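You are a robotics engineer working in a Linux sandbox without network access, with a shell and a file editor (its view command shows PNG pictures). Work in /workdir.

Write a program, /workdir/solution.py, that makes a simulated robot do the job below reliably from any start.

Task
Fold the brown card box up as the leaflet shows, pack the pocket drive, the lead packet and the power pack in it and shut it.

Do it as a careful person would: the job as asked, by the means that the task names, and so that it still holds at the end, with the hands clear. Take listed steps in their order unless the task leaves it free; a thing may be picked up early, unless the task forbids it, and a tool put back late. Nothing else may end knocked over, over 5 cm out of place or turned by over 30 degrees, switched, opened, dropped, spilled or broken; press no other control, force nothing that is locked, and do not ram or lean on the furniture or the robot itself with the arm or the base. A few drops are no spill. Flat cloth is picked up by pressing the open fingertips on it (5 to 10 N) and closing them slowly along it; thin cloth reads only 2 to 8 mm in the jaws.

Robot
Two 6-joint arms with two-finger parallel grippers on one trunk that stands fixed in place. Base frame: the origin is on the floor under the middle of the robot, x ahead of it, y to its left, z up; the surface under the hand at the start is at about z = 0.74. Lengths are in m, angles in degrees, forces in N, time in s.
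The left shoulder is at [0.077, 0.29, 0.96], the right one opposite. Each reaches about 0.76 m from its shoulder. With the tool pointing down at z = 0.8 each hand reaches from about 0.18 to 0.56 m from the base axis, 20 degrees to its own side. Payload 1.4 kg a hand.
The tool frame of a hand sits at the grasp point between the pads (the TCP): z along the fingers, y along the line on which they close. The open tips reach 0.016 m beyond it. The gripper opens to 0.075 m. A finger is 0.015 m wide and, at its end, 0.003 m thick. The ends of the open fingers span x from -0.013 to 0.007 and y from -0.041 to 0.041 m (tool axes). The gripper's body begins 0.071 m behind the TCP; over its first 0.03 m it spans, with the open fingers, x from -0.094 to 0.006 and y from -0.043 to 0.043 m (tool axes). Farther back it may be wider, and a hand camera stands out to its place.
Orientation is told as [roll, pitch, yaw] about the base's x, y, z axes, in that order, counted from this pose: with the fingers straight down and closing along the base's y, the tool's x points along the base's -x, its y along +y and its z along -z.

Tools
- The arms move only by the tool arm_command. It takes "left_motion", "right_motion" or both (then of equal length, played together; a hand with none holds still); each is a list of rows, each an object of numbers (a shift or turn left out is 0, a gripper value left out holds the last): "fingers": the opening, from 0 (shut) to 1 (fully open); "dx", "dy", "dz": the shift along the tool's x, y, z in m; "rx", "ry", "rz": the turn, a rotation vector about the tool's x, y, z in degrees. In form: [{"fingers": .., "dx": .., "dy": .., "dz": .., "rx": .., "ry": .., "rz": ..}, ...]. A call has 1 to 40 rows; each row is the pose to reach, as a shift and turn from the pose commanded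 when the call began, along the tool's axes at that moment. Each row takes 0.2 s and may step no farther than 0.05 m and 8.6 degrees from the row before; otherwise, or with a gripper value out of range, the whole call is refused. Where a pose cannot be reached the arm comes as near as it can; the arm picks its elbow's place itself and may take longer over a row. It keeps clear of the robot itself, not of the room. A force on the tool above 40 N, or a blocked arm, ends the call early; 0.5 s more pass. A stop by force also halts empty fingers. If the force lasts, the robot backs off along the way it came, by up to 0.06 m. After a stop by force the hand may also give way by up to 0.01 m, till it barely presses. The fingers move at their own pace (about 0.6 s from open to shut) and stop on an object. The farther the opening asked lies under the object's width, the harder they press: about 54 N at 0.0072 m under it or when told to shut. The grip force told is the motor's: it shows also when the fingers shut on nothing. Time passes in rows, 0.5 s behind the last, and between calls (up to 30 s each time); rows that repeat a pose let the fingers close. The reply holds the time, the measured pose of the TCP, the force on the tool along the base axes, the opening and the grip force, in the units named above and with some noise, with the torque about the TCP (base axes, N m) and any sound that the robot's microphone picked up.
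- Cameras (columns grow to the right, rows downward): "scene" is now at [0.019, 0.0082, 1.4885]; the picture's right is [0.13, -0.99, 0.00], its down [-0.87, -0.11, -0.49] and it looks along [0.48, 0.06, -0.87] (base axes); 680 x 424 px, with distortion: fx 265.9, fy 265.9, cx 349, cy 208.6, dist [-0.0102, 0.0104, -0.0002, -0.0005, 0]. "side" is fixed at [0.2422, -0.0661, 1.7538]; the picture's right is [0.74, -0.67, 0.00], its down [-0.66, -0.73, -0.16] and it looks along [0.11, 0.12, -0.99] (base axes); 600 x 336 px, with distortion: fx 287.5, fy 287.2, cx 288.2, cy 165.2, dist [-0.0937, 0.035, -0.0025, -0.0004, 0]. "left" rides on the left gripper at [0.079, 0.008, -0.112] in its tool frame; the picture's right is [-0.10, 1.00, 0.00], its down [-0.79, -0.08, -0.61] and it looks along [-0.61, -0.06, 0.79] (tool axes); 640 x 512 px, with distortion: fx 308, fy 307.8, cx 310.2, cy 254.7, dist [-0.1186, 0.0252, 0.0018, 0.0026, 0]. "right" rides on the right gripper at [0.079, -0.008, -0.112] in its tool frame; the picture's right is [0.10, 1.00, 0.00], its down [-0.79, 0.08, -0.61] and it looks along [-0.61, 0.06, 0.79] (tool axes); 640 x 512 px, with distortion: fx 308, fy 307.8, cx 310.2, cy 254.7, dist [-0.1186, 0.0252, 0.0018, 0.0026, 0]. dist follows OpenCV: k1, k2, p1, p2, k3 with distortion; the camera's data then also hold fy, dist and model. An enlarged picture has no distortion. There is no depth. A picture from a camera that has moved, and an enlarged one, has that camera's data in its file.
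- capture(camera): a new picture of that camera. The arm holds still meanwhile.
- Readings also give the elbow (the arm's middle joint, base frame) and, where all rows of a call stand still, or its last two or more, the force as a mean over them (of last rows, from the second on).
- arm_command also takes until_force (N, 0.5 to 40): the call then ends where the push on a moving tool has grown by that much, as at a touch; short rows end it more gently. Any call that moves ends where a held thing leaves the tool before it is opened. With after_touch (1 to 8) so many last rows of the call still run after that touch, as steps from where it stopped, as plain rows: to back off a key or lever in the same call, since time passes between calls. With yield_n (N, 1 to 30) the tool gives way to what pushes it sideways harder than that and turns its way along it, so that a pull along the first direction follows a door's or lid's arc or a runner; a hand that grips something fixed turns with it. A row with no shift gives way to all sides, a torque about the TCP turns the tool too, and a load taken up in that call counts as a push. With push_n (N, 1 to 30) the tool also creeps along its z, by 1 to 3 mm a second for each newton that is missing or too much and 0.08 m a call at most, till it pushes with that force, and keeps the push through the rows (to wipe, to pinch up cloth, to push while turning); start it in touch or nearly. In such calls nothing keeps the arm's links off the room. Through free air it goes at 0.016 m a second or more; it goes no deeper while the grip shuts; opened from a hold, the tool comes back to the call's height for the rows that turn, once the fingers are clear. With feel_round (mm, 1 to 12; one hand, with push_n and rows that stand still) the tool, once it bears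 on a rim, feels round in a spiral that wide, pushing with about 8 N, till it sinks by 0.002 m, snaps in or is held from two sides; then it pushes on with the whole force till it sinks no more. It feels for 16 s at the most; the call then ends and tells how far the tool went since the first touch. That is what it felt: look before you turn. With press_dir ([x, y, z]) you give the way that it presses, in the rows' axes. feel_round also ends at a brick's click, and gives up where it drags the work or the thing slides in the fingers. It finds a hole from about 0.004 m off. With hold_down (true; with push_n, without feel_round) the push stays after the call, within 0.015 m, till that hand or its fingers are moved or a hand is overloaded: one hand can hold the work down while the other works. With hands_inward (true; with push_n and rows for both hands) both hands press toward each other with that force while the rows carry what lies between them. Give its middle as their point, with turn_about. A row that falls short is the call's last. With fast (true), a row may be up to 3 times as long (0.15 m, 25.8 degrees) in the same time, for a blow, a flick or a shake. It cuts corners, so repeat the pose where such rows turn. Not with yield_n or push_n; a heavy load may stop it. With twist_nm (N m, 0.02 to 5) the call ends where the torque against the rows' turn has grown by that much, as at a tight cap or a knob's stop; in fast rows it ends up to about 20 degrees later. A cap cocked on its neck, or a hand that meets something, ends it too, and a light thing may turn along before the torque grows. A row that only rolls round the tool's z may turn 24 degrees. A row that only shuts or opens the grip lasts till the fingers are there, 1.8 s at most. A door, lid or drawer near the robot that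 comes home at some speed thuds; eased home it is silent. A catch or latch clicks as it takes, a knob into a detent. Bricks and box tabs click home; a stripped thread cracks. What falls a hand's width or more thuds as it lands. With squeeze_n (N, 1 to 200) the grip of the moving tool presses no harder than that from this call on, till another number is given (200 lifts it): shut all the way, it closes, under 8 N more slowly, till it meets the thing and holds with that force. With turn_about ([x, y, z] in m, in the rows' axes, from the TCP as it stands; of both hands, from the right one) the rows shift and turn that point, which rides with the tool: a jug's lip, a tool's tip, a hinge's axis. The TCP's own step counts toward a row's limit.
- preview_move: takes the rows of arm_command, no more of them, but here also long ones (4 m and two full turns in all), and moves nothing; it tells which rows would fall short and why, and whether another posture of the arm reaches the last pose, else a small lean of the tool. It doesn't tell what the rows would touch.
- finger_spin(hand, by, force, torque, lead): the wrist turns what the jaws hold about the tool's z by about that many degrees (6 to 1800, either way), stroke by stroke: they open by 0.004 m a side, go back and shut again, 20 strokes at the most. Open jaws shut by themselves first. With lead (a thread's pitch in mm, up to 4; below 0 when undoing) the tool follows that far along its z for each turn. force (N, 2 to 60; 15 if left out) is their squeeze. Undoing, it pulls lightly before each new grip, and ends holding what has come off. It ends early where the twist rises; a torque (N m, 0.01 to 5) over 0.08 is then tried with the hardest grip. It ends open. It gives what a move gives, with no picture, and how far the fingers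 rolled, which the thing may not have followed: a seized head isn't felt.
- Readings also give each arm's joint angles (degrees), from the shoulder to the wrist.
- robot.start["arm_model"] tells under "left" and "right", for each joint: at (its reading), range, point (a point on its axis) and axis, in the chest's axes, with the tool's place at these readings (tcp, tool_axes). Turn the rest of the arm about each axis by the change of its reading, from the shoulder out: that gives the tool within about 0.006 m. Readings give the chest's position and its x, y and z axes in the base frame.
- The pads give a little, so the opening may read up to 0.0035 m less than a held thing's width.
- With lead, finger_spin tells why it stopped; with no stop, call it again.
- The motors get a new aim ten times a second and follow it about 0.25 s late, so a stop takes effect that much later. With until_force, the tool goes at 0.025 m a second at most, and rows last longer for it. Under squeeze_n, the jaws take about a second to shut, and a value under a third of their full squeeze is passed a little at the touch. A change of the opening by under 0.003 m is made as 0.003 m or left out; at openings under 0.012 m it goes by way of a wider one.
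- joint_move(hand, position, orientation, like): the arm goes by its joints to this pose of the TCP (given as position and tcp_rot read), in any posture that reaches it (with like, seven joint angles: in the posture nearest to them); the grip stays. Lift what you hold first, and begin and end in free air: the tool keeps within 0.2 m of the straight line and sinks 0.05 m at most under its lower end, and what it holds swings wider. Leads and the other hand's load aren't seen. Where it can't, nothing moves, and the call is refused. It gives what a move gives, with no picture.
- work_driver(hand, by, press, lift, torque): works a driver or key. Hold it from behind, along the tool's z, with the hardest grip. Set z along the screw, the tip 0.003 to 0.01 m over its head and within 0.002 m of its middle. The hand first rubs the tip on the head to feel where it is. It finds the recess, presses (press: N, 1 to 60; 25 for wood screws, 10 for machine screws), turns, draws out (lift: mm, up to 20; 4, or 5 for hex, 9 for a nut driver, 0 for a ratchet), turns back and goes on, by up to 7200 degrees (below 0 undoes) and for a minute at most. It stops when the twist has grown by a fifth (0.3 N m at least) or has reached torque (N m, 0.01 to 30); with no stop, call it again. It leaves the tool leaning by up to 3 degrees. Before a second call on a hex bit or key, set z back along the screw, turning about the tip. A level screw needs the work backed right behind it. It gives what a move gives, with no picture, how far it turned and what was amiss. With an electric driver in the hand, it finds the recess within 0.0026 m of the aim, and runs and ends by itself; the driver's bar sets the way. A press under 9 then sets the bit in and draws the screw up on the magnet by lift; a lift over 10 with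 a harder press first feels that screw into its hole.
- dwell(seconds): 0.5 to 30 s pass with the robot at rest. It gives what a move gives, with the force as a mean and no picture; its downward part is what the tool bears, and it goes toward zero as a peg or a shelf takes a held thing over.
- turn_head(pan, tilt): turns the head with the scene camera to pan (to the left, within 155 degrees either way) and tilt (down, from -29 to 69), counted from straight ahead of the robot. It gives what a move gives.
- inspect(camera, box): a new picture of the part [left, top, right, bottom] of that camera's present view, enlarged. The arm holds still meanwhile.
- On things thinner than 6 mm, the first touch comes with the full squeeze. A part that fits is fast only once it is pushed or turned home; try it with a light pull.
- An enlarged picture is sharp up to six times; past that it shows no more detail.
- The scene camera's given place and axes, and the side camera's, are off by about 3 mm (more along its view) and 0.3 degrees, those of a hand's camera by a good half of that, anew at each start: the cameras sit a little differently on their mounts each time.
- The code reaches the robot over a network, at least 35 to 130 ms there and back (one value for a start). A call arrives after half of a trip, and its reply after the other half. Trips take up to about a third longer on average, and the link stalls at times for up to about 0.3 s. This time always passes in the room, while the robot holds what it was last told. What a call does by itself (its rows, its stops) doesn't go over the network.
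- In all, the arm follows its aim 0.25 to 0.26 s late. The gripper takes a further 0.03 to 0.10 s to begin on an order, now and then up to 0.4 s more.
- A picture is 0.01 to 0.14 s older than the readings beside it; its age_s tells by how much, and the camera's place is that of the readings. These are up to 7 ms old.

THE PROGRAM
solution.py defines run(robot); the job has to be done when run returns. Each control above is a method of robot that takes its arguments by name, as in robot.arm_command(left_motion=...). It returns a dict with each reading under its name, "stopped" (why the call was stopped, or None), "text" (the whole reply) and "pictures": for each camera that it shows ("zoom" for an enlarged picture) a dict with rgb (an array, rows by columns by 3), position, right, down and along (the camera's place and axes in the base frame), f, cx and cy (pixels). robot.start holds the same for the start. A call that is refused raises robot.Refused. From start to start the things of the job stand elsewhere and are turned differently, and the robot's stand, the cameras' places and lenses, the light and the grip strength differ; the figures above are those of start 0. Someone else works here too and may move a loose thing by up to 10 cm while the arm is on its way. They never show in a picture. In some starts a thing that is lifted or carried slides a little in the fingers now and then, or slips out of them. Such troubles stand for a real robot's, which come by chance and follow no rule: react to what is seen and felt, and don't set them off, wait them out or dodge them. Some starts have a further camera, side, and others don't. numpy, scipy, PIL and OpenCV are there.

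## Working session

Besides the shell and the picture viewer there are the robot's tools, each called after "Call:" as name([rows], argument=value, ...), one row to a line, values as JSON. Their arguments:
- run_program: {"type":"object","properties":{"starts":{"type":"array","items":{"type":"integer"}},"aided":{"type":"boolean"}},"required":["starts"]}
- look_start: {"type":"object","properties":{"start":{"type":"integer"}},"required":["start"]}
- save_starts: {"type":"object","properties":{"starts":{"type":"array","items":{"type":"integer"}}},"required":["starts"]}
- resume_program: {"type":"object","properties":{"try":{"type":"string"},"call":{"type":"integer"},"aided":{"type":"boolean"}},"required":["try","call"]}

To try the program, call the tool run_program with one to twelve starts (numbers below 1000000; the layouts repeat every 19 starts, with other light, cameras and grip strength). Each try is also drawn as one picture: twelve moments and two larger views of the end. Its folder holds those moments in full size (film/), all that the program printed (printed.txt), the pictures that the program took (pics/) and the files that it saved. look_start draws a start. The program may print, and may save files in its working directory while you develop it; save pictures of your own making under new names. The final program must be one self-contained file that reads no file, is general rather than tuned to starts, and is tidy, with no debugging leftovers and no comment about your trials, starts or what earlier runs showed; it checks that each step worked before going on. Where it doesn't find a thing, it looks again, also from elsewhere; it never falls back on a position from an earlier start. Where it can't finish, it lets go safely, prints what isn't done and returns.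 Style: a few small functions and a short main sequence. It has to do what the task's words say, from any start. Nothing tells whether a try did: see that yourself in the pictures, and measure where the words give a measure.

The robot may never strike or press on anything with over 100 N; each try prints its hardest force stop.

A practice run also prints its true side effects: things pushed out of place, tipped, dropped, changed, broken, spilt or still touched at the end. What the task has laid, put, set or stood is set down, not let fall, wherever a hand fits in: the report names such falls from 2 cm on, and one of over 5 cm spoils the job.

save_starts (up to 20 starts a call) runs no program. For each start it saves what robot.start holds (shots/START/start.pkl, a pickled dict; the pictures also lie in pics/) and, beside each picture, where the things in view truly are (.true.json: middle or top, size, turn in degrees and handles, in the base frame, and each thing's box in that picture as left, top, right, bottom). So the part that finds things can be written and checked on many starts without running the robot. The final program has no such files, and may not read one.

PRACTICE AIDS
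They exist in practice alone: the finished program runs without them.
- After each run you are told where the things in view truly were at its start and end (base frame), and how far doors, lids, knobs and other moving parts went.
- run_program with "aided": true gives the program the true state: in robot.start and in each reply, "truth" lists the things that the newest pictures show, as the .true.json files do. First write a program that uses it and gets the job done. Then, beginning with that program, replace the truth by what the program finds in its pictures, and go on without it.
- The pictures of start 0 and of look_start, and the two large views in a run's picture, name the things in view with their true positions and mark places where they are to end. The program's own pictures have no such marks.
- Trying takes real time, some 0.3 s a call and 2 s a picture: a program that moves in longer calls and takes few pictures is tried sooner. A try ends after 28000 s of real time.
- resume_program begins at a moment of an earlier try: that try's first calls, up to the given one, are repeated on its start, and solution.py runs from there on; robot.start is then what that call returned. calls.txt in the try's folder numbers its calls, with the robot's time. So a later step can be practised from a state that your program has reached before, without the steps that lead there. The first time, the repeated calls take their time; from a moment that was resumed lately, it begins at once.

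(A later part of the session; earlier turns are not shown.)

```bash
cd /workdir; cat dev/src/00* dev/src/10_geometry.py dev/src/20_arm.py dev/src/30_rig.py
```

```text
"""Fold the flat card box, pack three things in it and shut it.

Lengths are in m and angles in degrees unless noted; a pose is a 4 x 4 matrix. The box frame
has its origin under the middle of the box's floor: x toward the lid, y to the left, z up.
"""
import itertools
import re

import cv2
import numpy as np
from scipy.spatial import ConvexHull
from scipy.spatial.transform import Rotation

TABLE = 0.74
CARD = 0.0026
HANDS = ('left', 'right')
SIGN = {'left': 1, 'right': -1}
OTHER = {'left': 'right', 'right': 'left'}
X, Y, Z = np.eye(3)
DOWN = np.diag([-1.0, 1.0, -1.0])
TIP = np.array([0.001, 0.0, 0.016])
MAX_OPENING = 0.075


class Setback(Exception):
    """A step could not be planned or did not work."""


# ---------------------------------------------------------------- geometry

def unit(v):
    return np.asarray(v, float) / np.linalg.norm(v, axis=-1, keepdims=True)


def turn(axis, degrees):
    """Rotation matrices about an axis."""
    return Rotation.from_rotvec(np.multiply.outer(degrees, unit(axis)), degrees=True).as_matrix()


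def pose(rotation=np.eye(3), place=(0, 0, 0), point=(0, 0, 0)):
    """Poses with that rotation whose own `point` lies at `place`."""
    origin = np.asarray(place, float) - (rotation @ np.asarray(point, float)[..., None])[..., 0]
    result = np.zeros(origin.shape[:-1] + (4, 4))
    result[..., :3, :3], result[..., :3, 3], result[..., 3, 3] = rotation, origin, 1
    return result


def flat_pose(x, y, yaw, z=TABLE):
    return pose(turn(Z, yaw), (x, y, z))


def yaw_of(frame):
    return np.degrees(np.arctan2(frame[1, 0], frame[0, 0]))


def carry(frame, points):
    """Points of a frame, seen from outside it."""
    points = np.asarray(points, float)
    if points.ndim == 1:
        return frame[..., :3, :3] @ points + frame[..., :3, 3]
    return points @ np.swapaxes(frame[..., :3, :3], -1, -2) + frame[..., None, :3, 3]


def shifted(frame, shift):
    return pose(place=shift) @ frame


def twist(six):
    """The pose given by a shift and a rotation vector in radians."""
    return pose(cv2.Rodrigues(np.array(six[3:], float))[0], six[:3])


def mismatch(a, b):
    """Shift and rotation vector (radians) from pose b to pose a."""
    return np.r_[a[:3, 3] - b[:3, 3], Rotation.from_matrix(a[:3, :3] @ b[:3, :3].T).as_rotvec()]


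inv = np.linalg.inv


# ---------------------------------------------------------------- the card blank

def blank_panels():
    """Each panel's parent, a point and the axis of its crease, and its outline when flat."""
    def mirrored(outline):
        return [(x, -y) for x, y in outline[::-1]]

    def whole(half):
        return half + mirrored(half)

    panels = {
        'floor': (None, (0, 0), X, whole([(-74, 96.7), (74, 96.7)])),
        'front wall': ('floor', (-74, 0), Y, whole([(-117, 98.2), (-74, 98.2)])),
        'wall top': ('front wall', (-116.5, 0), Y, whole([(-124, 93.6), (-117, 93.8)])),
        'inner wall': ('wall top', (-123.8, 0), Y, whole(
            [(-164.5, 36), (-167.5, 38), (-167.5, 69), (-164.5, 71), (-164.5, 91), (-124, 93.6)])),
        'back wall': ('floor', (74, 0), -Y, whole([(74, 96.6), (117.2, 96.6)])),
        'lid': ('back wall', (116.5, 0), -Y, whole([(117.2, 93), (254.6, 93)])),
        'flap': ('lid', (253.7, 0), -Y, whole([(254, 86.4), (289.4, 75.6)]))}
    outlines = {
        'side': [(-70.6, 96.7), (-71.4, 99.8), (-71.4, 139.4), (71.4, 139.4), (71.4, 99.8), (70.6, 96.7)],
        'front ear': [(-70.6, 99.8), (-126.2, 99.8), (-126.2, 127.8), (-106, 137.8), (-70.6, 137.8)],
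        'back ear': [(70.6, 99.8), (70.6, 137.8), (101.6, 137.8), (121.4, 127.5), (121.4, 99.8)],
        'wing': [(123.5, 92), (125.5, 100), (131.5, 108), (143, 116.5), (161.5, 126.6), (234.7, 126.6),
                 (247.5, 92)]}
    for hand, s in SIGN.items():
        for part, parent, point, axis in (('side', 'floor', (0, 96.7 * s), X * s),
                                          ('front ear', f'{hand} side', (-70.6, 0), Y),
                                          ('back ear', f'{hand} side', (70.6, 0), -Y),
                                          ('wing', 'lid', (0, 92 * s), X * s)):
            outline = outlines[part] if s > 0 else mirrored(outlines[part])
            panels[f'{hand} {part}'] = parent, point, axis, outline
    return {name: (parent, np.r_[np.array(point) / 1000, CARD / 2], axis, np.array(outline) / 1000)
            for name, (parent, point, axis, outline) in panels.items()}


PANELS = blank_panels()
CREASES = list(PANELS)[1:]


def flat_box(place):
    """The state of a box holds its floor's pose and each crease's angle."""
    return {'floor': place, **dict.fromkeys(CREASES, 0.0)}


def hinge(crease, angle):
    _, point, axis, _ = PANELS[crease]
    return pose(cv2.Rodrigues(axis * np.radians(angle))[0], point, point)


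def panel_frames(box):
    """For each panel, the pose that takes its flat outline to where it is."""
    frames = {'floor': box['floor']}
    for name in CREASES:
        frames[name] = frames[PANELS[name][0]] @ hinge(name, box[name])
    return frames


def panel_block(name, frame):
    """The block around a panel: its pose and half size."""
    low, high = PANELS[name][3].min(0), PANELS[name][3].max(0)
    return frame @ pose(place=np.r_[(low + high) / 2, CARD / 2]), np.r_[(high - low) / 2, CARD / 2]


def panel_blocks(box):
    return {name: panel_block(name, frame) for name, frame in panel_frames(box).items()}


def between(low, high):
    """The block between two corners."""
    return pose(place=np.add(low, high) / 2), np.subtract(high, low) / 2


def block_corners(blocks):
    signs = np.array(list(itertools.product((1, -1), repeat=3)))
    return np.array([carry(frame, signs * half) for frame, half in blocks])


def card_corners(box):
    return block_corners(panel_blocks(box).values())


def block_distance(points, block):
    frame, half = block
    beyond = np.abs((points - frame[:3, 3]) @ frame[:3, :3]) - half
    return np.linalg.norm(np.maximum(beyond, 0), axis=-1) + np.minimum(beyond.max(-1), 0)


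# ---------------------------------------------------------------- the arms

JOINTS = [0, 1, 3, 4, 5, 6]
STIFFNESS = np.array([280.0, 420.0, 330.0, 14.0, 13.0, 10.0])  # N m per radian


def hand_balls(opening):
    """Balls (x, y, z, radius) that cover the hand, in the tool frame; the fingers come first."""
    finger = []
    for z, back, thick in ((13, -6, 3), (7, -12, 4), (0, -18, 6), (-7, -24, 8), (-15, -31, 11),
                           (-25, -44, 16), (-37, -64, 23), (-50, -94, 25)):
        radius = max(thick / 2, 2.5)
        for x in np.linspace(back + radius, 6 - radius, int((6 - back) / (2 * radius)) + 1):
            finger += [(x, s * (opening * 500 + thick / 2), z, radius) for s in (1, -1)]
    rail = [(x, y, -68, 15) for x in (-81, -56, -31, -7) for y in (-32, -11, 11, 32)]
    motor = [(-44, 0, z, 31) for z in (-105, -135, -165)] + [(-80, 0, -92, 18)]
    camera = [(x, 0, -120, 11) for x in (0, 20, 40, 60)] + [(85, 0, -118, 21)]
    return np.array(finger + rail + motor + camera) / 1000


FINGER_BALLS = len(hand_balls(0)) - 25


class Arm:
    """One arm's kinematics (radians), with a fitted model of how the tool lies off its readings."""
    # Expected sizes of the joint offsets, the camera's mount error, the stand's error and the sag.
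    SPREAD = np.r_[0.02, 0.02, 0.02, 0.06, 0.02, 0.03, [0.0015] * 3, [0.003] * 3, [0.012] * 3, [0.012] * 3,
                   0.003, 0.003, 0.008, 0.015]

    def __init__(self, model, chest, mount):
        self.mount = mount
        self.given = np.radians(model['at'])[JOINTS]
        self.limits = np.radians(model['range'])[JOINTS]
        self.points = np.array(model['point'])[JOINTS] + chest
        self.axes = unit(np.array(model['axis'])[JOINTS])
        self.tool = pose(Rotation.from_matrix(np.array(model['tool_axes']).T).as_matrix(), model['tcp'] + chest)
        self.errors = np.zeros(len(self.SPREAD))
        self.straight, self.pivots, axes = self.forward(np.zeros(6))
        self.mirror = np.sign(axes[0][2])

    def forward(self, joints):
        """The tool's pose as read, and each joint's point and axis."""
        rotation, shift, points, axes = np.eye(3), np.zeros(3), np.empty((6, 3)), np.empty((6, 3))
        for i in range(6):
            points[i], axes[i] = rotation @ self.points[i] + shift, rotation @ self.axes[i]
            rotation = rotation @ cv2.Rodrigues(self.axes[i] * (joints[i] - self.given[i]))[0]
            shift = points[i] - rotation @ self.points[i]
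        return pose(rotation, shift) @ self.tool, points, axes

    def true_pose(self, joints, errors=None):
        errors = self.errors if errors is None else errors
        tool, points, axes = self.forward(joints)
        middles = np.array([(points[1] + points[2]) / 2, (points[2] + points[3]) / 2, points[4],
                            carry(tool, (-0.044, 0, -0.09))])
        weights = np.array([14.0, 10.0, 9.0, 9.0])
        bent = joints + errors[:6]
        for j in range(1, 5):
            lever = weights[j - 1:] @ (middles[j - 1:] - points[j])
            bent[j] += errors[17 + j] * (lever[0] * axes[j][1] - lever[1] * axes[j][0])
        stand = pose(place=points[0]) @ twist(errors[12:18]) @ pose(place=-points[0])
        return stand @ self.forward(bent)[0]

    def camera(self, joints, errors=None):
        errors = self.errors if errors is None else errors
        return self.true_pose(joints, errors) @ self.mount @ twist(errors[6:12])

    def calibrate(self, samples):
        """Fit the errors to pairs of joint readings and camera poses; return each pair's misfit."""
        weight, ahead = np.array([1, 1, 1, 0.2, 0.2, 0.2]) / 0.0006, pose(place=0.2 * Z)

        def residual(errors):
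            return np.r_[np.ravel([mismatch(self.camera(joints, errors) @ ahead, camera @ ahead) * weight
                                   for joints, camera in samples]), errors / self.SPREAD]

        for _ in range(3):
            now = residual(self.errors)
            slope = np.array([residual(self.errors + step) - now for step in np.eye(len(self.errors)) * 1e-5])
            self.errors = self.errors - np.linalg.lstsq(slope.T / 1e-5, now, rcond=None)[0]
        return np.linalg.norm(residual(self.errors)[:6 * len(samples)].reshape(-1, 6), axis=1) * 0.0006

    def inverse(self, tools):
        """Joints for any number of read poses, their degrees of slack, and balls over the links."""
        base, shoulder, elbow, wrist, pan, roll = self.pivots
        cross = np.array([roll[0], pan[1], pan[2]])
        motion = tools @ inv(self.straight)
        centre = carry(motion, cross)
        swing = np.arctan2(centre[..., 1] - base[1], centre[..., 0] - base[0])
        out = np.stack([np.cos(swing), np.sin(swing), 0 * swing], -1)
        local = np.stack([out, np.cross(Z, out), 0 * out + Z], -2) @ motion[..., :3, :3]
        pitch = np.arctan2(self.mirror * local[..., 0, 1], self.mirror * local[..., 2, 1])
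        ahead = np.sin(pitch)[..., None] * out + np.cos(pitch)[..., None] * Z
        across = np.cos(pitch)[..., None] * out - np.sin(pitch)[..., None] * Z
        at_wrist = centre - ahead * (cross - wrist)[2] - across * (cross - wrist)[0]
        at_shoulder = base + out * (shoulder - base)[0] + Z * (shoulder - base)[2]
        span = at_wrist - at_shoulder
        upper, fore = np.hypot(*(elbow - shoulder)[::2]), np.hypot(*(wrist - elbow)[::2])
        cosine = ((span ** 2).sum(-1) - upper ** 2 - fore ** 2) / (2 * upper * fore)
        bend = np.arccos(np.clip(cosine, -1, 1))
        lift = np.arctan2((span * out).sum(-1), span[..., 2]) - np.arctan2(fore * np.sin(bend),
                                                                         upper + fore * np.cos(bend))
        first = lift - np.arctan2(*(elbow - shoulder)[::2])
        both = lift + bend - np.arctan2(*(wrist - elbow)[::2])
        joints = np.stack([self.mirror * swing, first, both - first, (pitch - both + np.pi) % (2 * np.pi) - np.pi,
                           np.arccos(np.clip(local[..., 1, 1], -1, 1)),
                           np.arctan2(self.mirror * local[..., 1, 0], -self.mirror * local[..., 1, 2])], -1)
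        slack = np.minimum(joints - self.limits[:, 0], self.limits[:, 1] - joints).min(-1)
        at_elbow = at_shoulder + upper * (np.sin(lift)[..., None] * out + np.cos(lift)[..., None] * Z)
        links = [centre - across * 0.04, at_wrist] + [at_wrist + (at_elbow - at_wrist) * s for s in (0.2, 0.45, 0.7, 1)]
        links = np.stack(links, -2)
        return joints, np.degrees(np.minimum(slack, bend / 2 - 0.1)), np.concatenate([links, 0 * links[..., :1] + 0.046], -1)

    def joints_for(self, tool, force=None, point=TIP):
        """The joints to command so that the tool truly has that pose and pushes with that force."""
        guess = tool
        for _ in range(4):
            joints = self.inverse(guess)[0]
            guess = guess @ inv(self.true_pose(joints)) @ tool
        if force is not None:
            joints = joints + self.levers(joints, point) @ force / STIFFNESS
        return np.clip(joints, self.limits[:, 0] + 0.01, self.limits[:, 1] - 0.01)

    def levers(self, joints, point):
        tool, points, axes = self.forward(joints)
        return np.cross(axes, carry(tool, point) - points)

    def balls(self, tools, opening):
        """Slack of the joints and balls over hand and forearm, for any number of true poses."""
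        _, slack, links = self.inverse(tools)
        hand = hand_balls(opening)
        centres = carry(tools, hand[:, :3])
        return slack, np.concatenate([np.concatenate([centres, 0 * centres[..., :1] + hand[:, 3:]], -1), links], -2)


def given_camera(picture):
    axes = np.transpose([picture['right'], picture['down'], picture['along']])
    return pose(Rotation.from_matrix(axes).as_matrix(), picture['position'])


class Rig:
    """The robot, moved along lists of joint positions, and what is known of the table."""

    def __init__(self, robot):
        self.robot, self.reading = robot, robot.start
        chest = np.array(robot.start['chest position'])
        self.lenses = robot.start['pictures']
        self.head = given_camera(self.lenses['scene'])
        self.arms = {hand: Arm(robot.start['arm_model'][hand], chest,
                               inv(self.read_tool(hand)) @ given_camera(self.lenses[hand])) for hand in HANDS}
        self.aim = {hand: self.joints(hand) for hand in HANDS}
        self.opening = {hand: robot.start[f'{hand}_width'] for hand in HANDS}
        self.queue = {hand: [] for hand in HANDS}
        self.box, self.mat, self.things, self.clicks = None, None, {}, 0
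        self.fixtures = {'table': between((-1, -1, 0), (2, 1, TABLE)),
                         'plate': between((-0.2, -0.4, 0.81), (0.17, 0.4, 0.86)),
                         **{hand: between((0, 0.3 * s - 0.06, 0.86), (0.12, 0.3 * s + 0.06, 1)) for hand, s in SIGN.items()}}

    @property
    def place(self):
        return self.box['floor']

    def read_tool(self, hand):
        rotation = Rotation.from_euler('xyz', self.reading[f'{hand}_tcp_rot'], degrees=True).as_matrix()
        return pose(rotation @ DOWN, self.reading[f'{hand}_position'])

    def joints(self, hand):
        return self.arms[hand].inverse(self.read_tool(hand))[0]

    def tool(self, hand):
        return self.arms[hand].true_pose(self.joints(hand))

    def note(self, reply):
        self.clicks += 'click' in reply['text']
        return reply

    def wait(self, seconds):
        self.reading = self.note(self.robot.dwell(seconds=seconds))

    def jump(self, hand, joints):
        """Go through free air to these joints; the robot's own aim is then known exactly."""
        tool = self.arms[hand].forward(joints)[0]
        angles = Rotation.from_matrix(tool[:3, :3] @ DOWN).as_euler('xyz', degrees=True)
        self.reading = self.note(self.robot.joint_move(hand=hand, position=tool[:3, 3].tolist(), orientation=angles.tolist()))
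        self.aim[hand] = joints

    def add(self, hand, tools, step=0.01, opening=None, force=None, point=TIP):
        """Queue rows of `step` through true poses, each with an opening and a force at `point`."""
        arm, rows, tools = self.arms[hand], self.queue[hand], np.reshape(tools, (-1, 4, 4))
        joints, width = rows[-1] if rows else (self.aim[hand], self.opening[hand])
        widths = np.broadcast_to(width if opening is None else opening, len(tools))
        forces = np.broadcast_to(0 * Z if force is None else force, (len(tools), 3))
        for tool, goal_width, push in zip(tools, widths, forces):
            goal, count, excess = arm.joints_for(tool, push, point), 0, 2
            while excess > 1:
                count = max(count + 1, int(np.ceil(count * excess)))
                between = [arm.forward(q)[0] for q in np.linspace(joints, goal, count + 1)]
                moves = np.array([mismatch(a, b) for a, b in zip(between[1:], between)])
                excess = max(np.linalg.norm(moves[:, :3], axis=1).max() / step,
                             np.degrees(np.linalg.norm(moves[:, 3:], axis=1).max()) / min(8.3, step * 600))
            rows += zip(np.linspace(joints, goal, count + 1)[1:], np.linspace(width, goal_width, count + 1)[1:])
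            joints, width = goal, goal_width

    def stay(self, hand, count, opening=None):
        joints, width = self.queue[hand][-1] if self.queue[hand] else (self.aim[hand], self.opening[hand])
        self.queue[hand] += [(joints, width if opening is None else opening)] * count

    def align(self):
        """Let the hand with fewer rows queued wait for the other."""
        for hand in HANDS:
            self.stay(hand, len(self.queue[OTHER[hand]]) - len(self.queue[hand]))

    def play(self, **options):
        """Carry out the queued rows of both hands together; card that slips from the fingers doesn't end them."""
        movers = [hand for hand in HANDS if self.queue[hand]]
        self.align()
        queue, self.queue = self.queue, {hand: [] for hand in HANDS}
        while queue['left']:
            for hand in movers:
                start = inv(self.arms[hand].forward(self.aim[hand])[0])
                rows = options[f'{hand}_motion'] = []
                for self.aim[hand], self.opening[hand] in queue[hand][:40]:
                    move = mismatch(start @ self.arms[hand].forward(self.aim[hand])[0], np.eye(4))
                    values = [*move[:3], *np.degrees(move[3:]), min(self.opening[hand] / MAX_OPENING, 1)]
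                    rows.append(dict(zip(('dx', 'dy', 'dz', 'rx', 'ry', 'rz', 'fingers'), map(float, values))))
            self.reading = self.note(self.robot.arm_command(**options))
            stopped, done = self.reading['stopped'], 40
            if stopped or any(key.startswith(('left hand', 'right hand')) for key in self.reading):
                self.aim.update({hand: self.joints(hand) for hand in movers})
                TRACE('stop', stopped, [self.reading[f'{hand}_contact_force'] for hand in HANDS])
                if 'left the tool' not in str(stopped):
                    raise Setback(f"a hand was stopped: {stopped or 'out of reach'}")
                done = min(int((re.findall(r'row (\d+)', stopped) + [40])[0]), len(rows)) - 1
                for hand in HANDS:
                    joints, width = queue[hand][done]
                    queue[hand][done:done] = [(q, width) for q in np.linspace(self.aim[hand], joints, 4)[1:-1]]
            queue = {hand: queue[hand][done:] for hand in HANDS}

    def bound_for(self, hand):
        """The true poses that a hand's queued rows lead through."""
        return np.array([self.tool(hand)] + [self.arms[hand].true_pose(joints) for joints, _ in self.queue[hand]])


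# ---------------------------------------------------------------- planning

def orientations(most=65):
    """A grid of tool rotations that point downward, and for each the direction up to the wrist."""
    leans = [(a, b, 0) for a in range(-70, 71, 10) for b in range(-70, 71, 10) if np.hypot(a, b) <= most]
    tilts = Rotation.from_rotvec(leans, degrees=True).as_matrix()
    grid = (tilts[:, None] @ turn(Z, np.arange(-160.0, 161, 20)) @ DOWN).reshape(-1, 3, 3)
    return grid, -grid[:, :, 2]


def degrees_between(a, b):
    return np.degrees(np.arccos(np.clip(unit(a) @ unit(b), -1, 1)))


MARGIN = np.r_[np.clip(0.002 - (hand_balls(0)[:, 2] - TIP[2]) * 0.16, 0, 0.02), [0.025] * 6]


def obstacles(rig, box):
    return {**rig.fixtures, **rig.things, **(panel_blocks(box) if box else {})}


def crowding(balls, blocks, touch=(), others=None):
    """How far the balls reach into their margin round the obstacles: 0 is clear, 1 is touching."""
    centres, radii = balls[..., :3], balls[..., 3]
    worst = np.zeros(radii.shape)
    for name, block in blocks.items():
        depth = 1 - (block_distance(centres, block) - radii) / MARGIN
        if name in touch:
            depth[..., :FINGER_BALLS] = 0
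        elif name == 'table' or name in PANELS and abs(block[0][2, 3] - TABLE) < CARD:
            depth[..., :FINGER_BALLS] -= 0.003 / MARGIN[:FINGER_BALLS]
        worst = np.maximum(worst, depth)
    if others is not None:
        near = worst.max(-1) < 1
        squares = (centres[near] ** 2).sum(-1)[..., None] + (others[:, :3] ** 2).sum(-1) - 2 * centres[near] @ others[:, :3].T
        gaps = (np.sqrt(np.abs(squares, dtype=np.float32)) - others[:, 3].astype(np.float32)).min(-1) - radii[near]
        worst[near] = np.maximum(worst[near], 1 - gaps / 0.03)
    return worst.max(-1)


def ranked(rig, hand, paths, taste, opening, states=None, touch=(), others=None):
    """Yield the numbers and costs of clear paths (candidates x steps of poses), the cheapest first."""
    arm, steps = rig.arms[hand], paths.shape[1]
    numbers = np.flatnonzero(np.isfinite(taste))
    joints, slack, _ = arm.inverse(paths[numbers])
    fit = (slack.min(1) > 4) & (np.abs(np.diff(joints, axis=1)).max((1, 2), initial=0) < 1.5)
    cost = (np.asarray(taste)[numbers] + 3 * np.maximum(14 - slack.min(1), 0)
            + 2 * np.maximum(np.degrees(joints[..., 2]).max(1) - 150, 0))
    order = np.argsort(np.where(fit, cost, np.inf))[:fit.sum()]
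    numbers, cost = numbers[order], np.r_[cost[order], [np.inf] * 41]
    scenes, waiting = [obstacles(rig, state) for state in states or [rig.box] * steps], []
    for first in range(0, len(numbers), 40):
        batch = np.arange(first, min(first + 40, len(numbers)))
        crowd = np.zeros(len(batch))
        for k in sorted(range(steps), key=lambda k: k % 3 != 1):
            if len(batch):
                crowd = np.maximum(crowd, crowding(arm.balls(paths[numbers[batch], k], opening)[1], scenes[k], touch, others))
                batch, crowd = batch[crowd < 0.85], crowd[crowd < 0.85]
        waiting = sorted(waiting + list(zip(cost[batch] + 100 * crowd ** 2, numbers[batch])))
        while waiting and waiting[0][0] <= cost[first + 40]:
            yield waiting.pop(0)[::-1]


def swept(rig, hand, path, opening):
    """A thinned set of balls over all that an arm passes through on a path."""
    balls = rig.arms[hand].balls(np.reshape(path, (-1, 4, 4)), opening)[1].reshape(-1, 4)
    return balls[np.unique(np.round(balls / (0.016, 0.016, 0.016, 0.01)), axis=0, return_index=True)[1]]


def standing(rig, hand):
    return swept(rig, hand, rig.tool(hand), rig.opening[hand])


def travel(rig, hand, goal, opening=None, touch=()):
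    """Queue the clearest of a few routes through free air, after the other hand's rows if need be."""
    arm, start, other = rig.arms[hand], rig.bound_for(hand)[-1], OTHER[hand]
    width, ahead = max(rig.opening[hand], opening or 0), rig.bound_for(other)
    ahead = ahead[min(len(rig.queue[hand]), len(ahead) - 1):]
    routes = []
    for wait, rise, drop in itertools.product((0, 1) if len(ahead) > 1 else (1,), (0, 0.06, 0.13), (0, 0.06, 0.13)):
        stops = [shifted(start, Z * rise), shifted(goal, Z * drop), goal]
        joints, slack, _ = arm.inverse(np.array([start] + stops))
        if slack[1:3].min() < min(2, slack[0] - 1e-6) and rise + drop:
            continue
        way = np.concatenate([np.linspace(a, b, n + 2)[1:-1] for a, b, n in zip(joints, joints[1:], (1, 9, 1))])
        balls = arm.balls(np.array([arm.forward(q)[0] for q in way]), width)[1]
        others = swept(rig, other, ahead[-1] if wait else ahead[::-2], MAX_OPENING)
        crowd = crowding(balls, obstacles(rig, rig.box), touch, others).max()
        routes.append((crowd + rise + drop + 0.1 * wait, len(routes), wait, stops[0 if rise else 1:3 if drop else 2]))
        if crowd < 0.05:
            break
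    *_, wait, stops = min(routes)
    if wait:
        rig.align()
    rig.add(hand, stops, 0.045, opening)

cat: 'dev/src/00*': No such file or directory
```

```bash
cd /workdir; cat dev/src/50_skills.py
```

```text
# ---------------------------------------------------------------- handling the card

ABOVE = 0.07
FLEX = 0.0002  # m per N that the fingertips give way unseen by the joints
FRONT = 'front wall', 'wall top', 'inner wall'
PINCH = np.array([0, 0, 0.005])
SKEWS = -20, -10, 0, 10, 20


def TRACE(*a):
    pass


def rest_pose(hand):
    return pose(turn(Z, -SIGN[hand] * 62) @ turn(Y, -33) @ DOWN, (0.3, SIGN[hand] * 0.28, 1.03))


def park(rig, *hands):
    for hand in hands:
        travel(rig, hand, rest_pose(hand))
    rig.play()


def finger_point(opening, side):
    """The end of one finger's pad, in the tool frame."""
    return TIP + np.multiply.outer(side * opening / 2, Y)


def set_on(tools, height, opening=0.0):
    """The poses moved up or down until the fingers' lowest point is at that height."""
    finger = hand_balls(opening)[:FINGER_BALLS]
    lowest = (carry(tools, finger[:, :3])[..., 2] - finger[:, 3]).min(-1)
    return pose(place=np.multiply.outer(height - lowest, Z)) @ tools


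def raised(tools, height=ABOVE):
    return shifted(tools, Z * height)


def bending(box, crease, angle, step=15):
    """States from a crease's present angle on to the given one."""
    return [{**box, crease: a} for a in np.linspace(box[crease], angle, int(abs(angle - box[crease]) / step) + 2)]


def through(box, creases, *stages):
    """States from the present one through stages, each with an angle for every crease named."""
    now = [box[crease] for crease in creases]
    return [box] + [{**box, **dict(zip(creases, np.maximum(now, stage)))} for stage in stages]


def frames_of(panel, states):
    return np.array([panel_frames(state)[panel] for state in states])


def follow(rig, hand, path, forces, points=TIP, openings=None, stride=3):
    """Follow a path against about these forces, learning from the lag how hard to push."""
    arm, extra, last = rig.arms[hand], 0 * Z, len(path) - 1
    points = np.broadcast_to(points, (len(path), 3))
    for k in list(range(len(path))) + [last]:
        force, point = forces[k] + extra, points[k]
        rig.add(hand, shifted(path[k], force * FLEX), 0.008, None if openings is None else openings[k], force, point)
        if (last - k) % stride == 0:
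            rig.play()
            lag = carry(path[k], point) - carry(rig.tool(hand), point) + force * FLEX
            levers = arm.levers(rig.joints(hand), point)
            give = levers.T @ (levers / STIFFNESS[:, None]) + np.eye(3) * 0.0005
            extra = extra + 0.9 * np.linalg.solve(give, lag)
            extra *= min(1, (1.5 + 0.4 * np.linalg.norm(forces[k])) / np.linalg.norm(extra))
            TRACE('push', k, lag * 1e3, force)


def plan_hold(rig, hand, panel, spots, others, states):
    """A pose in which the shut fingers press a panel down at one of the spots, clear of `others`."""
    grid, up = orientations(45)
    frame = panel_frames({**states[0], **dict.fromkeys(('back wall', 'lid'), 0)})[panel]
    tools = np.concatenate([set_on(pose(grid, carry(frame, (*spot, 0)), TIP), TABLE + CARD) for spot in spots])
    taste = np.concatenate([0.5 * degrees_between(up, Z) + 8 * rank for rank in range(len(spots))])
    paths = np.stack([raised(tools), tools, tools], 1)
    best, cost = next(ranked(rig, hand, paths, taste, 0, [states[0], states[0], states[-1]], (panel,), others), (0, np.inf))
    return tools[best], cost


def holding(hand, panel='floor', x=0.0):
    """The panel and the spots on it where the other hand may hold the box down for this one."""
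    return panel, [(x, -SIGN[hand] * y) for y in (0, 0.025, 0.05)]


def choose_with_hold(rig, hand, paths, taste, opening, states, touch, held, others=None):
    """The best path for one hand together with a pose in which the other holds the box down."""
    best, hold, least, tried = None, None, np.inf, []
    for index, cost in ranked(rig, hand, paths, taste, opening, states, touch, others):
        if not held:
            best, least = index, cost
            break
        if cost + 10 > least or len(tried) > 7:
            break
        if all((paths[index, 1, :3, :3] * rotation).sum() < 2.9 for rotation in tried):
            tried.append(paths[index, 1, :3, :3])
            tool, extra = plan_hold(rig, OTHER[hand], *held, swept(rig, hand, paths[index], opening), states)
            if cost + extra < least:
                best, hold, least = index, tool, cost + extra
    if best is None:
        raise Setback(f'the hands have no clear way to the {touch[0]}')
    TRACE('plan', rig, hand, touch[0], least, paths[best], hold)
    return best, hold


def line_up(rig, hand, start, opening, hold, pressing=True):
    """Bring one hand to the start of its path while the other presses the box down."""
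    travel(rig, OTHER[hand], raised(hold), 0)
    travel(rig, hand, start, opening)
    if pressing:
        press(rig, OTHER[hand], hold)


def press(rig, hand, hold, force=22):
    rig.add(hand, raised(hold, 0.008), 0.02)
    rig.add(hand, [raised(hold, 0.001), hold], 0.004, force=[0 * Z, -force * Z])
    rig.stay(OTHER[hand], len(rig.queue[hand]) - len(rig.queue[OTHER[hand]]) - 5)


def lift_off(rig, hand, hold):
    rig.align()
    rig.add(hand, hold, 0.01)
    rig.add(hand, raised(hold), 0.025)


def plan_pry(rig, hand, ear, spots, normal, angle=65):
    """The path on which one pad leans on a flat ear's edge and lifts it by friction."""
    opening, outward = 0.04, rig.place[:3, :3] @ unit((*normal, 0))
    along = np.cross(outward, Z)
    states = [{**rig.box, ear: a} for a in [0] * 3 + list(np.linspace(0, angle, 7))]
    frames = frames_of(ear, states)
    paths, taste, points = [], [], []
    for (rank, spot), side, lean, tilt in itertools.product(enumerate(spots), (1, -1), (15, 8), range(-45, 46, 5)):
        rotation = turn(along, -lean) @ turn(outward, tilt) @ np.array([side * np.cross(outward, -Z), side * outward, -Z]).T
        corner = 0.005 * np.sign(-rotation[2, 0]) * min(abs(tilt) / 10, 1)
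        point = finger_point(opening, side) + X * corner
        edge = carry(frames, (*spot, 0.0))
        edge[:3] += np.outer((0.007, 0.007, 0.005), outward) + np.outer((ABOVE, 0.007, 0), Z)
        paths.append(np.concatenate([pose(rotation, edge, point), [pose(rotation, edge[-1] + outward * 0.025, point)]]))
        taste.append(0.6 * abs(tilt) + 2 * (15 - lean) + 5 * rank)
        points.append(point)
    paths = np.array(paths)
    paths = np.concatenate([paths, raised(paths[:, -1:], 0.04)], 1)
    best, hold = choose_with_hold(rig, hand, paths, np.array(taste), opening, states + [rig.box] * 2, (ear,), holding(hand))
    return paths[best], hold, points[best], frames[:, :3, :3] @ unit((*normal, 0)), frames[:, :3, 2]


def pry(rig, hand, ear, spots, normal, push=7.0, lift=1.5):
    path, hold, point, outward, upward = plan_pry(rig, hand, ear, spots, normal)
    line_up(rig, hand, path[0], 0.04, hold)
    rig.add(hand, path[1], 0.02)
    rig.play()
    rig.add(hand, path[[2, 3, 3]], 0.008, point=point,
            force=[-3 * Z, -3 * outward[3] - 4 * Z, -push * outward[3] - 4 * Z])
    rig.stay(hand, 2)
    share = np.minimum(np.linspace(0, 2.5, 7)[1:], 1)[:, None]
    rig.add(hand, path[4:10], 0.006, point=point, force=-push * outward[4:] + lift * share * upward[4:])
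    rig.stay(hand, 2)
    rig.add(hand, path[10:], 0.02)
    lift_off(rig, OTHER[hand], hold)
    park(rig, hand, OTHER[hand])


def overlap(panel, frame, tools):
    """How far each ball of the shut fingers reaches through a panel from below, and how far from its crease."""
    _, point, axis, outline = PANELS[panel]
    finger, rim = hand_balls(0)[:FINGER_BALLS], ConvexHull(outline).equations
    local, radii = carry(inv(frame) @ tools, finger[:, :3]), finger[:, 3]
    beyond = np.maximum((local[..., :2] @ rim[:, :2].T + rim[:, 2]).max(-1), 0)
    depths = np.where(beyond < radii, local[..., 2] + np.sqrt(np.abs(radii ** 2 - beyond ** 2)), -0.01)
    return depths, np.abs((local - point) @ np.cross(axis, Z))


def under_edge(panel, frame, rotations, edge, outward, depth=0.011):
    """Poses with the fingertips hooked under a panel's edge, how steeply they stand to it, and their lever."""
    def hooked(slopes):
        reach = np.outer(np.cos(np.radians(slopes)), outward) + np.outer(np.sin(np.radians(slopes)), Z)
        tools = pose(rotations, carry(frame, np.r_[edge, 0] - depth * reach), TIP)
        tools[:, 2, 3] = np.maximum(tools[:, 2, 3], set_on(tools, TABLE + 0.0015)[:, 2, 3])
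        return tools

    slopes = np.full(len(rotations), 128.0)
    for step in (64, 32, 16, 8, 4):
        slopes -= step * (overlap(panel, frame, hooked(slopes - step))[0].max(-1) < 0.0005)
    tools = hooked(slopes)
    depths, levers = overlap(panel, frame, tools)
    lever = np.where(depths > depths.max(-1, keepdims=True) - 0.002, levers, 1).min(-1)
    return tools, np.where(carry(inv(frame) @ tools, TIP)[:, 2] < 0, slopes, 180), lever


def plan_fold(rig, hand, panel, edges, states, held, touch, steepest):
    """The path on which the shut fingers get under a panel at one of the edges and push it through the states."""
    grid, up = orientations()
    frames, paths, taste, pushes = frames_of(panel, states), [], [], []
    for edge, outward in edges:
        outward = unit((*outward, 0))
        near = (up @ frames[0, :3, :3] @ outward > -0.4) & (rig.arms[hand].inverse(
            pose(grid, carry(frames[0], (*edge, 0)), TIP))[1] > 0)
        steps, slopes, levers = zip(*(under_edge(panel, frame, grid[near], edge, outward) for frame in frames))
        outside = shifted(steps[0], 0.018 * unit(frames[0, :3, :3] @ (outward - Z) * (1, 1, 0)))
        away = shifted(steps[-1], -0.018 * frames[-1, :3, 2])
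        paths.append(np.stack([raised(outside), outside, *steps, away, raised(away)], 1))
        slopes = np.transpose(slopes)
        taste.append(0.3 * degrees_between(up[near], Z) + 0.006 * (slopes ** 2).mean(1)
                     + 2 / np.maximum(np.min(levers, 0), 0.01)
                     + np.where((slopes[:, 0] > steepest) | (slopes[:, 1:].max(1) > 95), np.inf, 0))
        pushes.append(frames[:, :3, 2] - np.clip(slopes / 40 - 1, 0, 1)[..., None] * (frames[:, :3, :3] @ outward))
    paths, states = np.concatenate(paths), states[:1] * 2 + states + states[-1:] * 2
    best, hold = choose_with_hold(rig, hand, paths, np.concatenate(taste) - 45, 0, states, (panel, *touch), held)
    TRACE('levers', [
        (lambda d, l: round(1e3 * np.where(d > d.max() - 0.002, l, 1).min()))(*overlap(panel, frame, tool)) for frame, tool in zip(frames, paths[best, 2:])])
    return paths[best], hold, np.concatenate(pushes)[best]


def fold(rig, hand, panel, edges, states, force, dwell=4, held=None, touch=()):
    """Push a panel through the states, at last with that force, and let the crease set."""
    sprung = held is not None
    path, hold, pushes = plan_fold(rig, hand, panel, edges, states, held or holding(hand), touch, 60 if sprung else 105)
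    line_up(rig, hand, path[0], 0, hold, not sprung)
    rig.add(hand, path[1], 0.02)
    rig.add(hand, path[2], 0.008)
    if sprung:
        rig.align()
        press(rig, OTHER[hand], hold)
        rig.align()
    follow(rig, hand, path[3:-2], pushes[1:] * force * np.linspace(0.4, 1, len(pushes) - 1)[:, None])
    rig.wait(dwell)
    rig.add(hand, path[-2], 0.008)
    rig.add(hand, path[-1], 0.02)
    lift_off(rig, OTHER[hand], hold)
    park(rig, hand, OTHER[hand])


def plan_pinch(rig, hand, panel, spots, states, held=None, swing=0, skews=(0,), touch=(), others=None):
    """The path on which the fingers pinch a panel and take it through the states.

    Where the panel swings round the line of the pinch, the hand follows only a part of that turn."""
    frames, paths, taste = frames_of(panel, states), [], []
    for (rank, spot), flip, skew, slip in itertools.product(enumerate(spots), (90, -90), skews,
                                                            (0.4, 0.6, 0.8) if swing else (0,)):
        turns = np.add.outer(np.arange(0.0, 360, 10), np.linspace(0, -slip * swing, len(states)))
        rotations = (frames[:, :3, :3] @ turn(PANELS[panel][2], skew)
                     @ turn(Z, turns.ravel()).reshape(*turns.shape, 3, 3) @ turn(X, flip))
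        tools = pose(rotations, carry(frames, (*spot, CARD / 2)), PINCH)[rotations[..., 2, 2].max(1) < -0.4]
        backed = tools[:, [0, -1]] @ pose(place=-0.05 * Z)
        paths.append(np.concatenate([backed[:, :1], tools, backed[:, 1:]], 1))
        taste.append(0.5 * degrees_between(-tools[..., :3, 2], Z).mean(1) + abs(skew) + 20 * slip + 5 * rank)
    paths = np.concatenate(paths)
    states = states[:1] + states + states[-1:]
    best, hold = choose_with_hold(rig, hand, paths, np.concatenate(taste), 0.025, states, (panel, *touch), held, others)
    return paths[best], hold


def take_hold(rig, hand, path, squeeze):
    rig.add(hand, path[1], 0.015)
    rig.align()
    rig.stay(hand, 4, 0)
    rig.play(squeeze_n=squeeze)


def let_go(rig, hand, tool):
    rig.add(hand, tool, 0.008)
    rig.stay(hand, 3, 0.025)
    rig.add(hand, tool @ pose(place=-0.05 * Z), 0.02)


def directions(path, point=PINCH):
    return unit(np.gradient(carry(path, point), axis=0))


def ear_spot(ear):
    return np.sign(PANELS[ear][3][0]) * (0.1036, 0.123)


def raise_side(rig, hand, angle, dwell):
    """Pinch a side's upright back ear and swing the side up by it."""
    side, ear = f'{hand} side', f'{hand} back ear'
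    states = bending({**rig.box, ear: 90}, side, angle, 12)
    swing = SIGN[hand] * (rig.box[side] - angle)
    path, hold = plan_pinch(rig, hand, ear, [ear_spot(ear)], states, holding(hand), swing, SKEWS)
    line_up(rig, hand, path[0], 0.025, hold)
    take_hold(rig, hand, path, 10)
    forces = directions(path[1:-1]) * np.linspace(4, 3 + angle / 15, len(states))[:, None]
    follow(rig, hand, path[2:-1], forces[1:], PINCH)
    rig.wait(dwell)
    rig.add(hand, path[-2:-4:-1], 0.008)
    let_go(rig, hand, path[max(len(path) - 5, 1)])
    lift_off(rig, OTHER[hand], hold)
    park(rig, hand, OTHER[hand])


def plan_move(rig, hand, panel, spots, goal, lift=0.0, touch=()):
    change = inv(rig.place) @ goal
    count = int(max(abs(yaw_of(change)) / 15, np.linalg.norm(change[:3, 3]) / 0.03)) + 2
    places = [rig.place @ flat_pose(*change[:2, 3] * s, yaw_of(change) * s, lift) for s in np.linspace(0, 1, count)]
    states = [{**rig.box, 'floor': place} for place in [rig.place, *places, goal]]
    return plan_pinch(rig, hand, panel, spots, states, skews=SKEWS, touch=touch)


def move_box(rig, hand, panel, spots, goal, lift=0.0, touch=()):
    """Pinch an upright panel and move the whole box by it."""
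    path, _ = plan_move(rig, hand, panel, spots, goal, lift, touch)
    travel(rig, hand, path[0], 0.025)
    take_hold(rig, hand, path, 30)
    rig.add(hand, path[2:-1], 0.012)
    rig.stay(hand, 2)
    let_go(rig, hand, path[-2])
    rig.box['floor'] = goal
    park(rig, hand)


def tip_floor(rig, hand, panel, spots, held, angle, force, dwell, touch=()):
    """Bend a flat wall's crease: one hand presses that wall down, the other swings the floor up."""
    wall = held[0]
    states = [{**state, 'floor': rig.place @ hinge(wall, -state[wall])}
              for state in bending({**rig.box, wall: 0}, wall, angle, 10)]
    swing = SIGN[hand] * angle * wall.endswith('side') + np.sign(PANELS[panel][1][1]) * angle * (wall == 'back wall')
    path, hold = plan_pinch(rig, hand, panel, spots, states, held, -swing, SKEWS, touch)
    line_up(rig, hand, path[0], 0.025, hold)
    take_hold(rig, hand, path, 30)
    forces = directions(path[1:-1]) * force * np.linspace(0.4, 1, len(states))[:, None]
    follow(rig, hand, path[2:-1], forces[1:], PINCH)
    rig.wait(dwell)
    half = len(states) // 2 + 1
    rig.add(hand, path[-2:half - 1:-1], 0.012)
    lift_off(rig, OTHER[hand], hold)
    rig.align()
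    rig.add(hand, path[half:0:-1], 0.012)
    let_go(rig, hand, path[1])
    park(rig, hand, OTHER[hand])


# Stages of the roll: the three front creases' angles, the push backward and upward, and how far from
# its crease the inner wall is pushed (mm).
ROLL = np.array([(6, 33, 2, 0, 0, 0), (20, 42, 6, 2, 1, 0), (42, 54, 8, 3, 0.5, 0), (58, 62, 9, 3.5, -1.5, 0),
                 (74, 68, 10, 3, -3, 0), (88, 72, 10, 2, -5, 29), (90, 78, 16, 1, -6, 30), (90, 80, 32, 0, -6, 31),
                 (90, 82, 48, 0, -4, 34), (90, 84, 60, 0, -2, 42)])


def plan_roll(rig, hand):
    """The path on which the far finger rolls the inner wall over while the near one backs the front wall."""
    states = [{**rig.box, **dict(zip(FRONT, angles))} for angles in ROLL[:, :3]]
    rolled = ROLL[:, :3].sum(1)
    walls = carry(inv(rig.place) @ frames_of('front wall', states), (-0.1165, 0, 0))[:, 0]
    walls -= np.interp(rolled, (160, 180), (0.008, 0))
    sides, tilts, leans = np.array(list(itertools.product((1, -1), (25, 15), range(-30, 31, 10)))).T
    steps, openings = [], []
    for frame, angle, wall, lever in zip(frames_of('inner wall', states), rolled, walls, ROLL[:, 5] / 1000):
        rotations = (rig.place[:3, :3] @ turn(X, leans) @ turn(Y, -tilts * np.interp(angle, (90, 170, 190, 234), (0.5, 1, 1, 0)))
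                     @ turn(Z, -90 * sides) @ DOWN)
        ahead = rotations[:, :, 1] * sides[:, None]
        tools = (pose(rotations, carry(frame, (-0.1238 - lever, 0, -0.001)), TIP) if lever
                 else under_edge('inner wall', frame, rotations, (-0.1645, 0), -X, 0.015)[0])
        behind = carry(inv(rig.place) @ tools, TIP)[:, 0] - wall
        openings.append(np.maximum(behind / (ahead @ rig.place[:3, 0]) * (angle > 135), 0.013))
        steps.append(shifted(tools, -ahead * openings[-1][:, None] / 2))
    outside = shifted(steps[0], -0.014 * rig.place[:3, 0])
    home = set_on(pose(rotations, carry(rig.place, (-0.07, 0, 0)), TIP), TABLE + 0.006)
    paths = np.stack([raised(outside, 0.04), outside, *steps[1:], home, raised(home)], 1)
    best, _ = choose_with_hold(rig, hand, paths, 0.5 * np.abs(leans) + 25 - tilts, 0.03, states[:1] + states + states[-1:] * 2,
                               (*FRONT, 'floor', 'left front ear', 'right front ear'), None)
    openings = np.array(openings)[:, best]
    return paths[best], openings, finger_point(openings, sides[best]), states


def plan_upright(rig, hand, which, box, others):
    """The path on which a hand pinches a side's back ear and presses that side upright by it."""
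    side, ear = f'{which} side', f'{which} back ear'
    states = bending({**box, ear: 90}, side, 93, 12)
    return plan_pinch(rig, hand, ear, [ear_spot(ear)], states, None, SIGN[which] * (box[side] - 93), SKEWS,
                      others=others)[0]


def press_upright(rig, hand, path, force=18):
    travel(rig, hand, path[0], 0.025)
    take_hold(rig, hand, path, 25)
    rig.add(hand, path[2:-1], 0.008, force=np.outer(np.linspace(3, 7, len(path) - 3), -Z), point=PINCH)
    rig.add(hand, shifted(path[-2], -force * FLEX * Z), 0.005, force=-force * Z, point=PINCH)
    rig.play()


def roll_over(rig, hand):
    holder = OTHER[hand]
    path, openings, points, states = plan_roll(rig, hand)
    hold = plan_upright(rig, holder, holder, rig.box, swept(rig, hand, path, 0.03))
    forces = ROLL[1:, 3:5] @ rig.place[:3, (0, 2)].T
    press_upright(rig, holder, hold)
    TRACE('push', 'held')
    travel(rig, hand, path[0], openings[0])
    rig.add(hand, path[1], 0.012)
    follow(rig, hand, path[2:-2], forces, points[1:], openings[1:], 1)
    rig.add(hand, path[-2], 0.005, 0.012)
    rig.stay(hand, 6, 0)
    rig.play(squeeze_n=50)
    TRACE('rolled', rig.reading[f'{hand}_width'] * 1e3, rig.clicks)
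    rig.add(hand, path[-2], 0.005, force=-6 * Z)
    rig.stay(hand, 3)
    rig.play()
    TRACE('rolled', rig.reading[f'{hand}_width'] * 1e3, rig.clicks)
    rig.stay(hand, 3, 0.025)
    rig.add(hand, path[-1], 0.015)
    rig.align()
    let_go(rig, holder, hold[-2])
    park(rig, hand, holder)


# ---------------------------------------------------------------- handling the things

def plan_carry(rig, hand, name, goals, lift):
    """Tool poses to take a thing up and to set it down at one of the goals, and its width there."""
    frame, half = rig.things[name]
    paths, taste, widths = [], [], []
    for yaw, pitch in itertools.product(range(0, 360, 90), range(-50, 51, 5)):
        width = 2 * half[0 if yaw % 180 else 1]
        if width < MAX_OPENING - 0.012:
            grasp = set_on(frame @ pose(turn(Z, yaw) @ turn(Y, pitch) @ DOWN, point=(0, 0, 0.008)), TABLE + 0.005)
            for (rank, goal), half_turn in itertools.product(enumerate(goals), (0, 180)):
                drop = goal @ pose(turn(Z, half_turn), Z * half[2]) @ inv(frame) @ grasp
                paths.append([raised(grasp), grasp, raised(grasp, lift), raised(drop, lift), drop, raised(drop)])
                swing = np.degrees(np.linalg.norm(mismatch(drop, grasp)[3:]))
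                taste.append(0.8 * abs(pitch) + 0.1 * swing + 3 * rank + 1000 * (width - 2 * half[1]))
                widths.append(width)
    paths, plans = np.array(paths), []
    for width in set(widths):
        choices = ranked(rig, hand, paths, np.where(np.array(widths) == width, taste, np.inf), width + 0.008, touch=(name,))
        plans += [(cost, width, paths[best]) for best, cost in itertools.islice(choices, 1)]
    if not plans:
        raise Setback(f'the {hand} hand cannot take the {name}')
    return min(plans, key=lambda plan: plan[0])


def move_thing(rig, hand, name, goals, lift):
    _, width, path = plan_carry(rig, hand, name, goals, lift)
    travel(rig, hand, path[0], min(width + 0.025, MAX_OPENING))
    rig.add(hand, path[1], 0.015)
    rig.stay(hand, 5, 0)
    rig.play(squeeze_n=12)
    TRACE('grip', name, width, rig.reading[f'{hand}_width'])
    rig.add(hand, path[2:5], 0.015)
    rig.stay(hand, 2)
    rig.stay(hand, 3, width + 0.008)
    rig.add(hand, path[5], 0.02)
    rig.things[name] = path[4] @ inv(path[1]) @ rig.things[name][0], rig.things[name][1]
    park(rig, hand)
```

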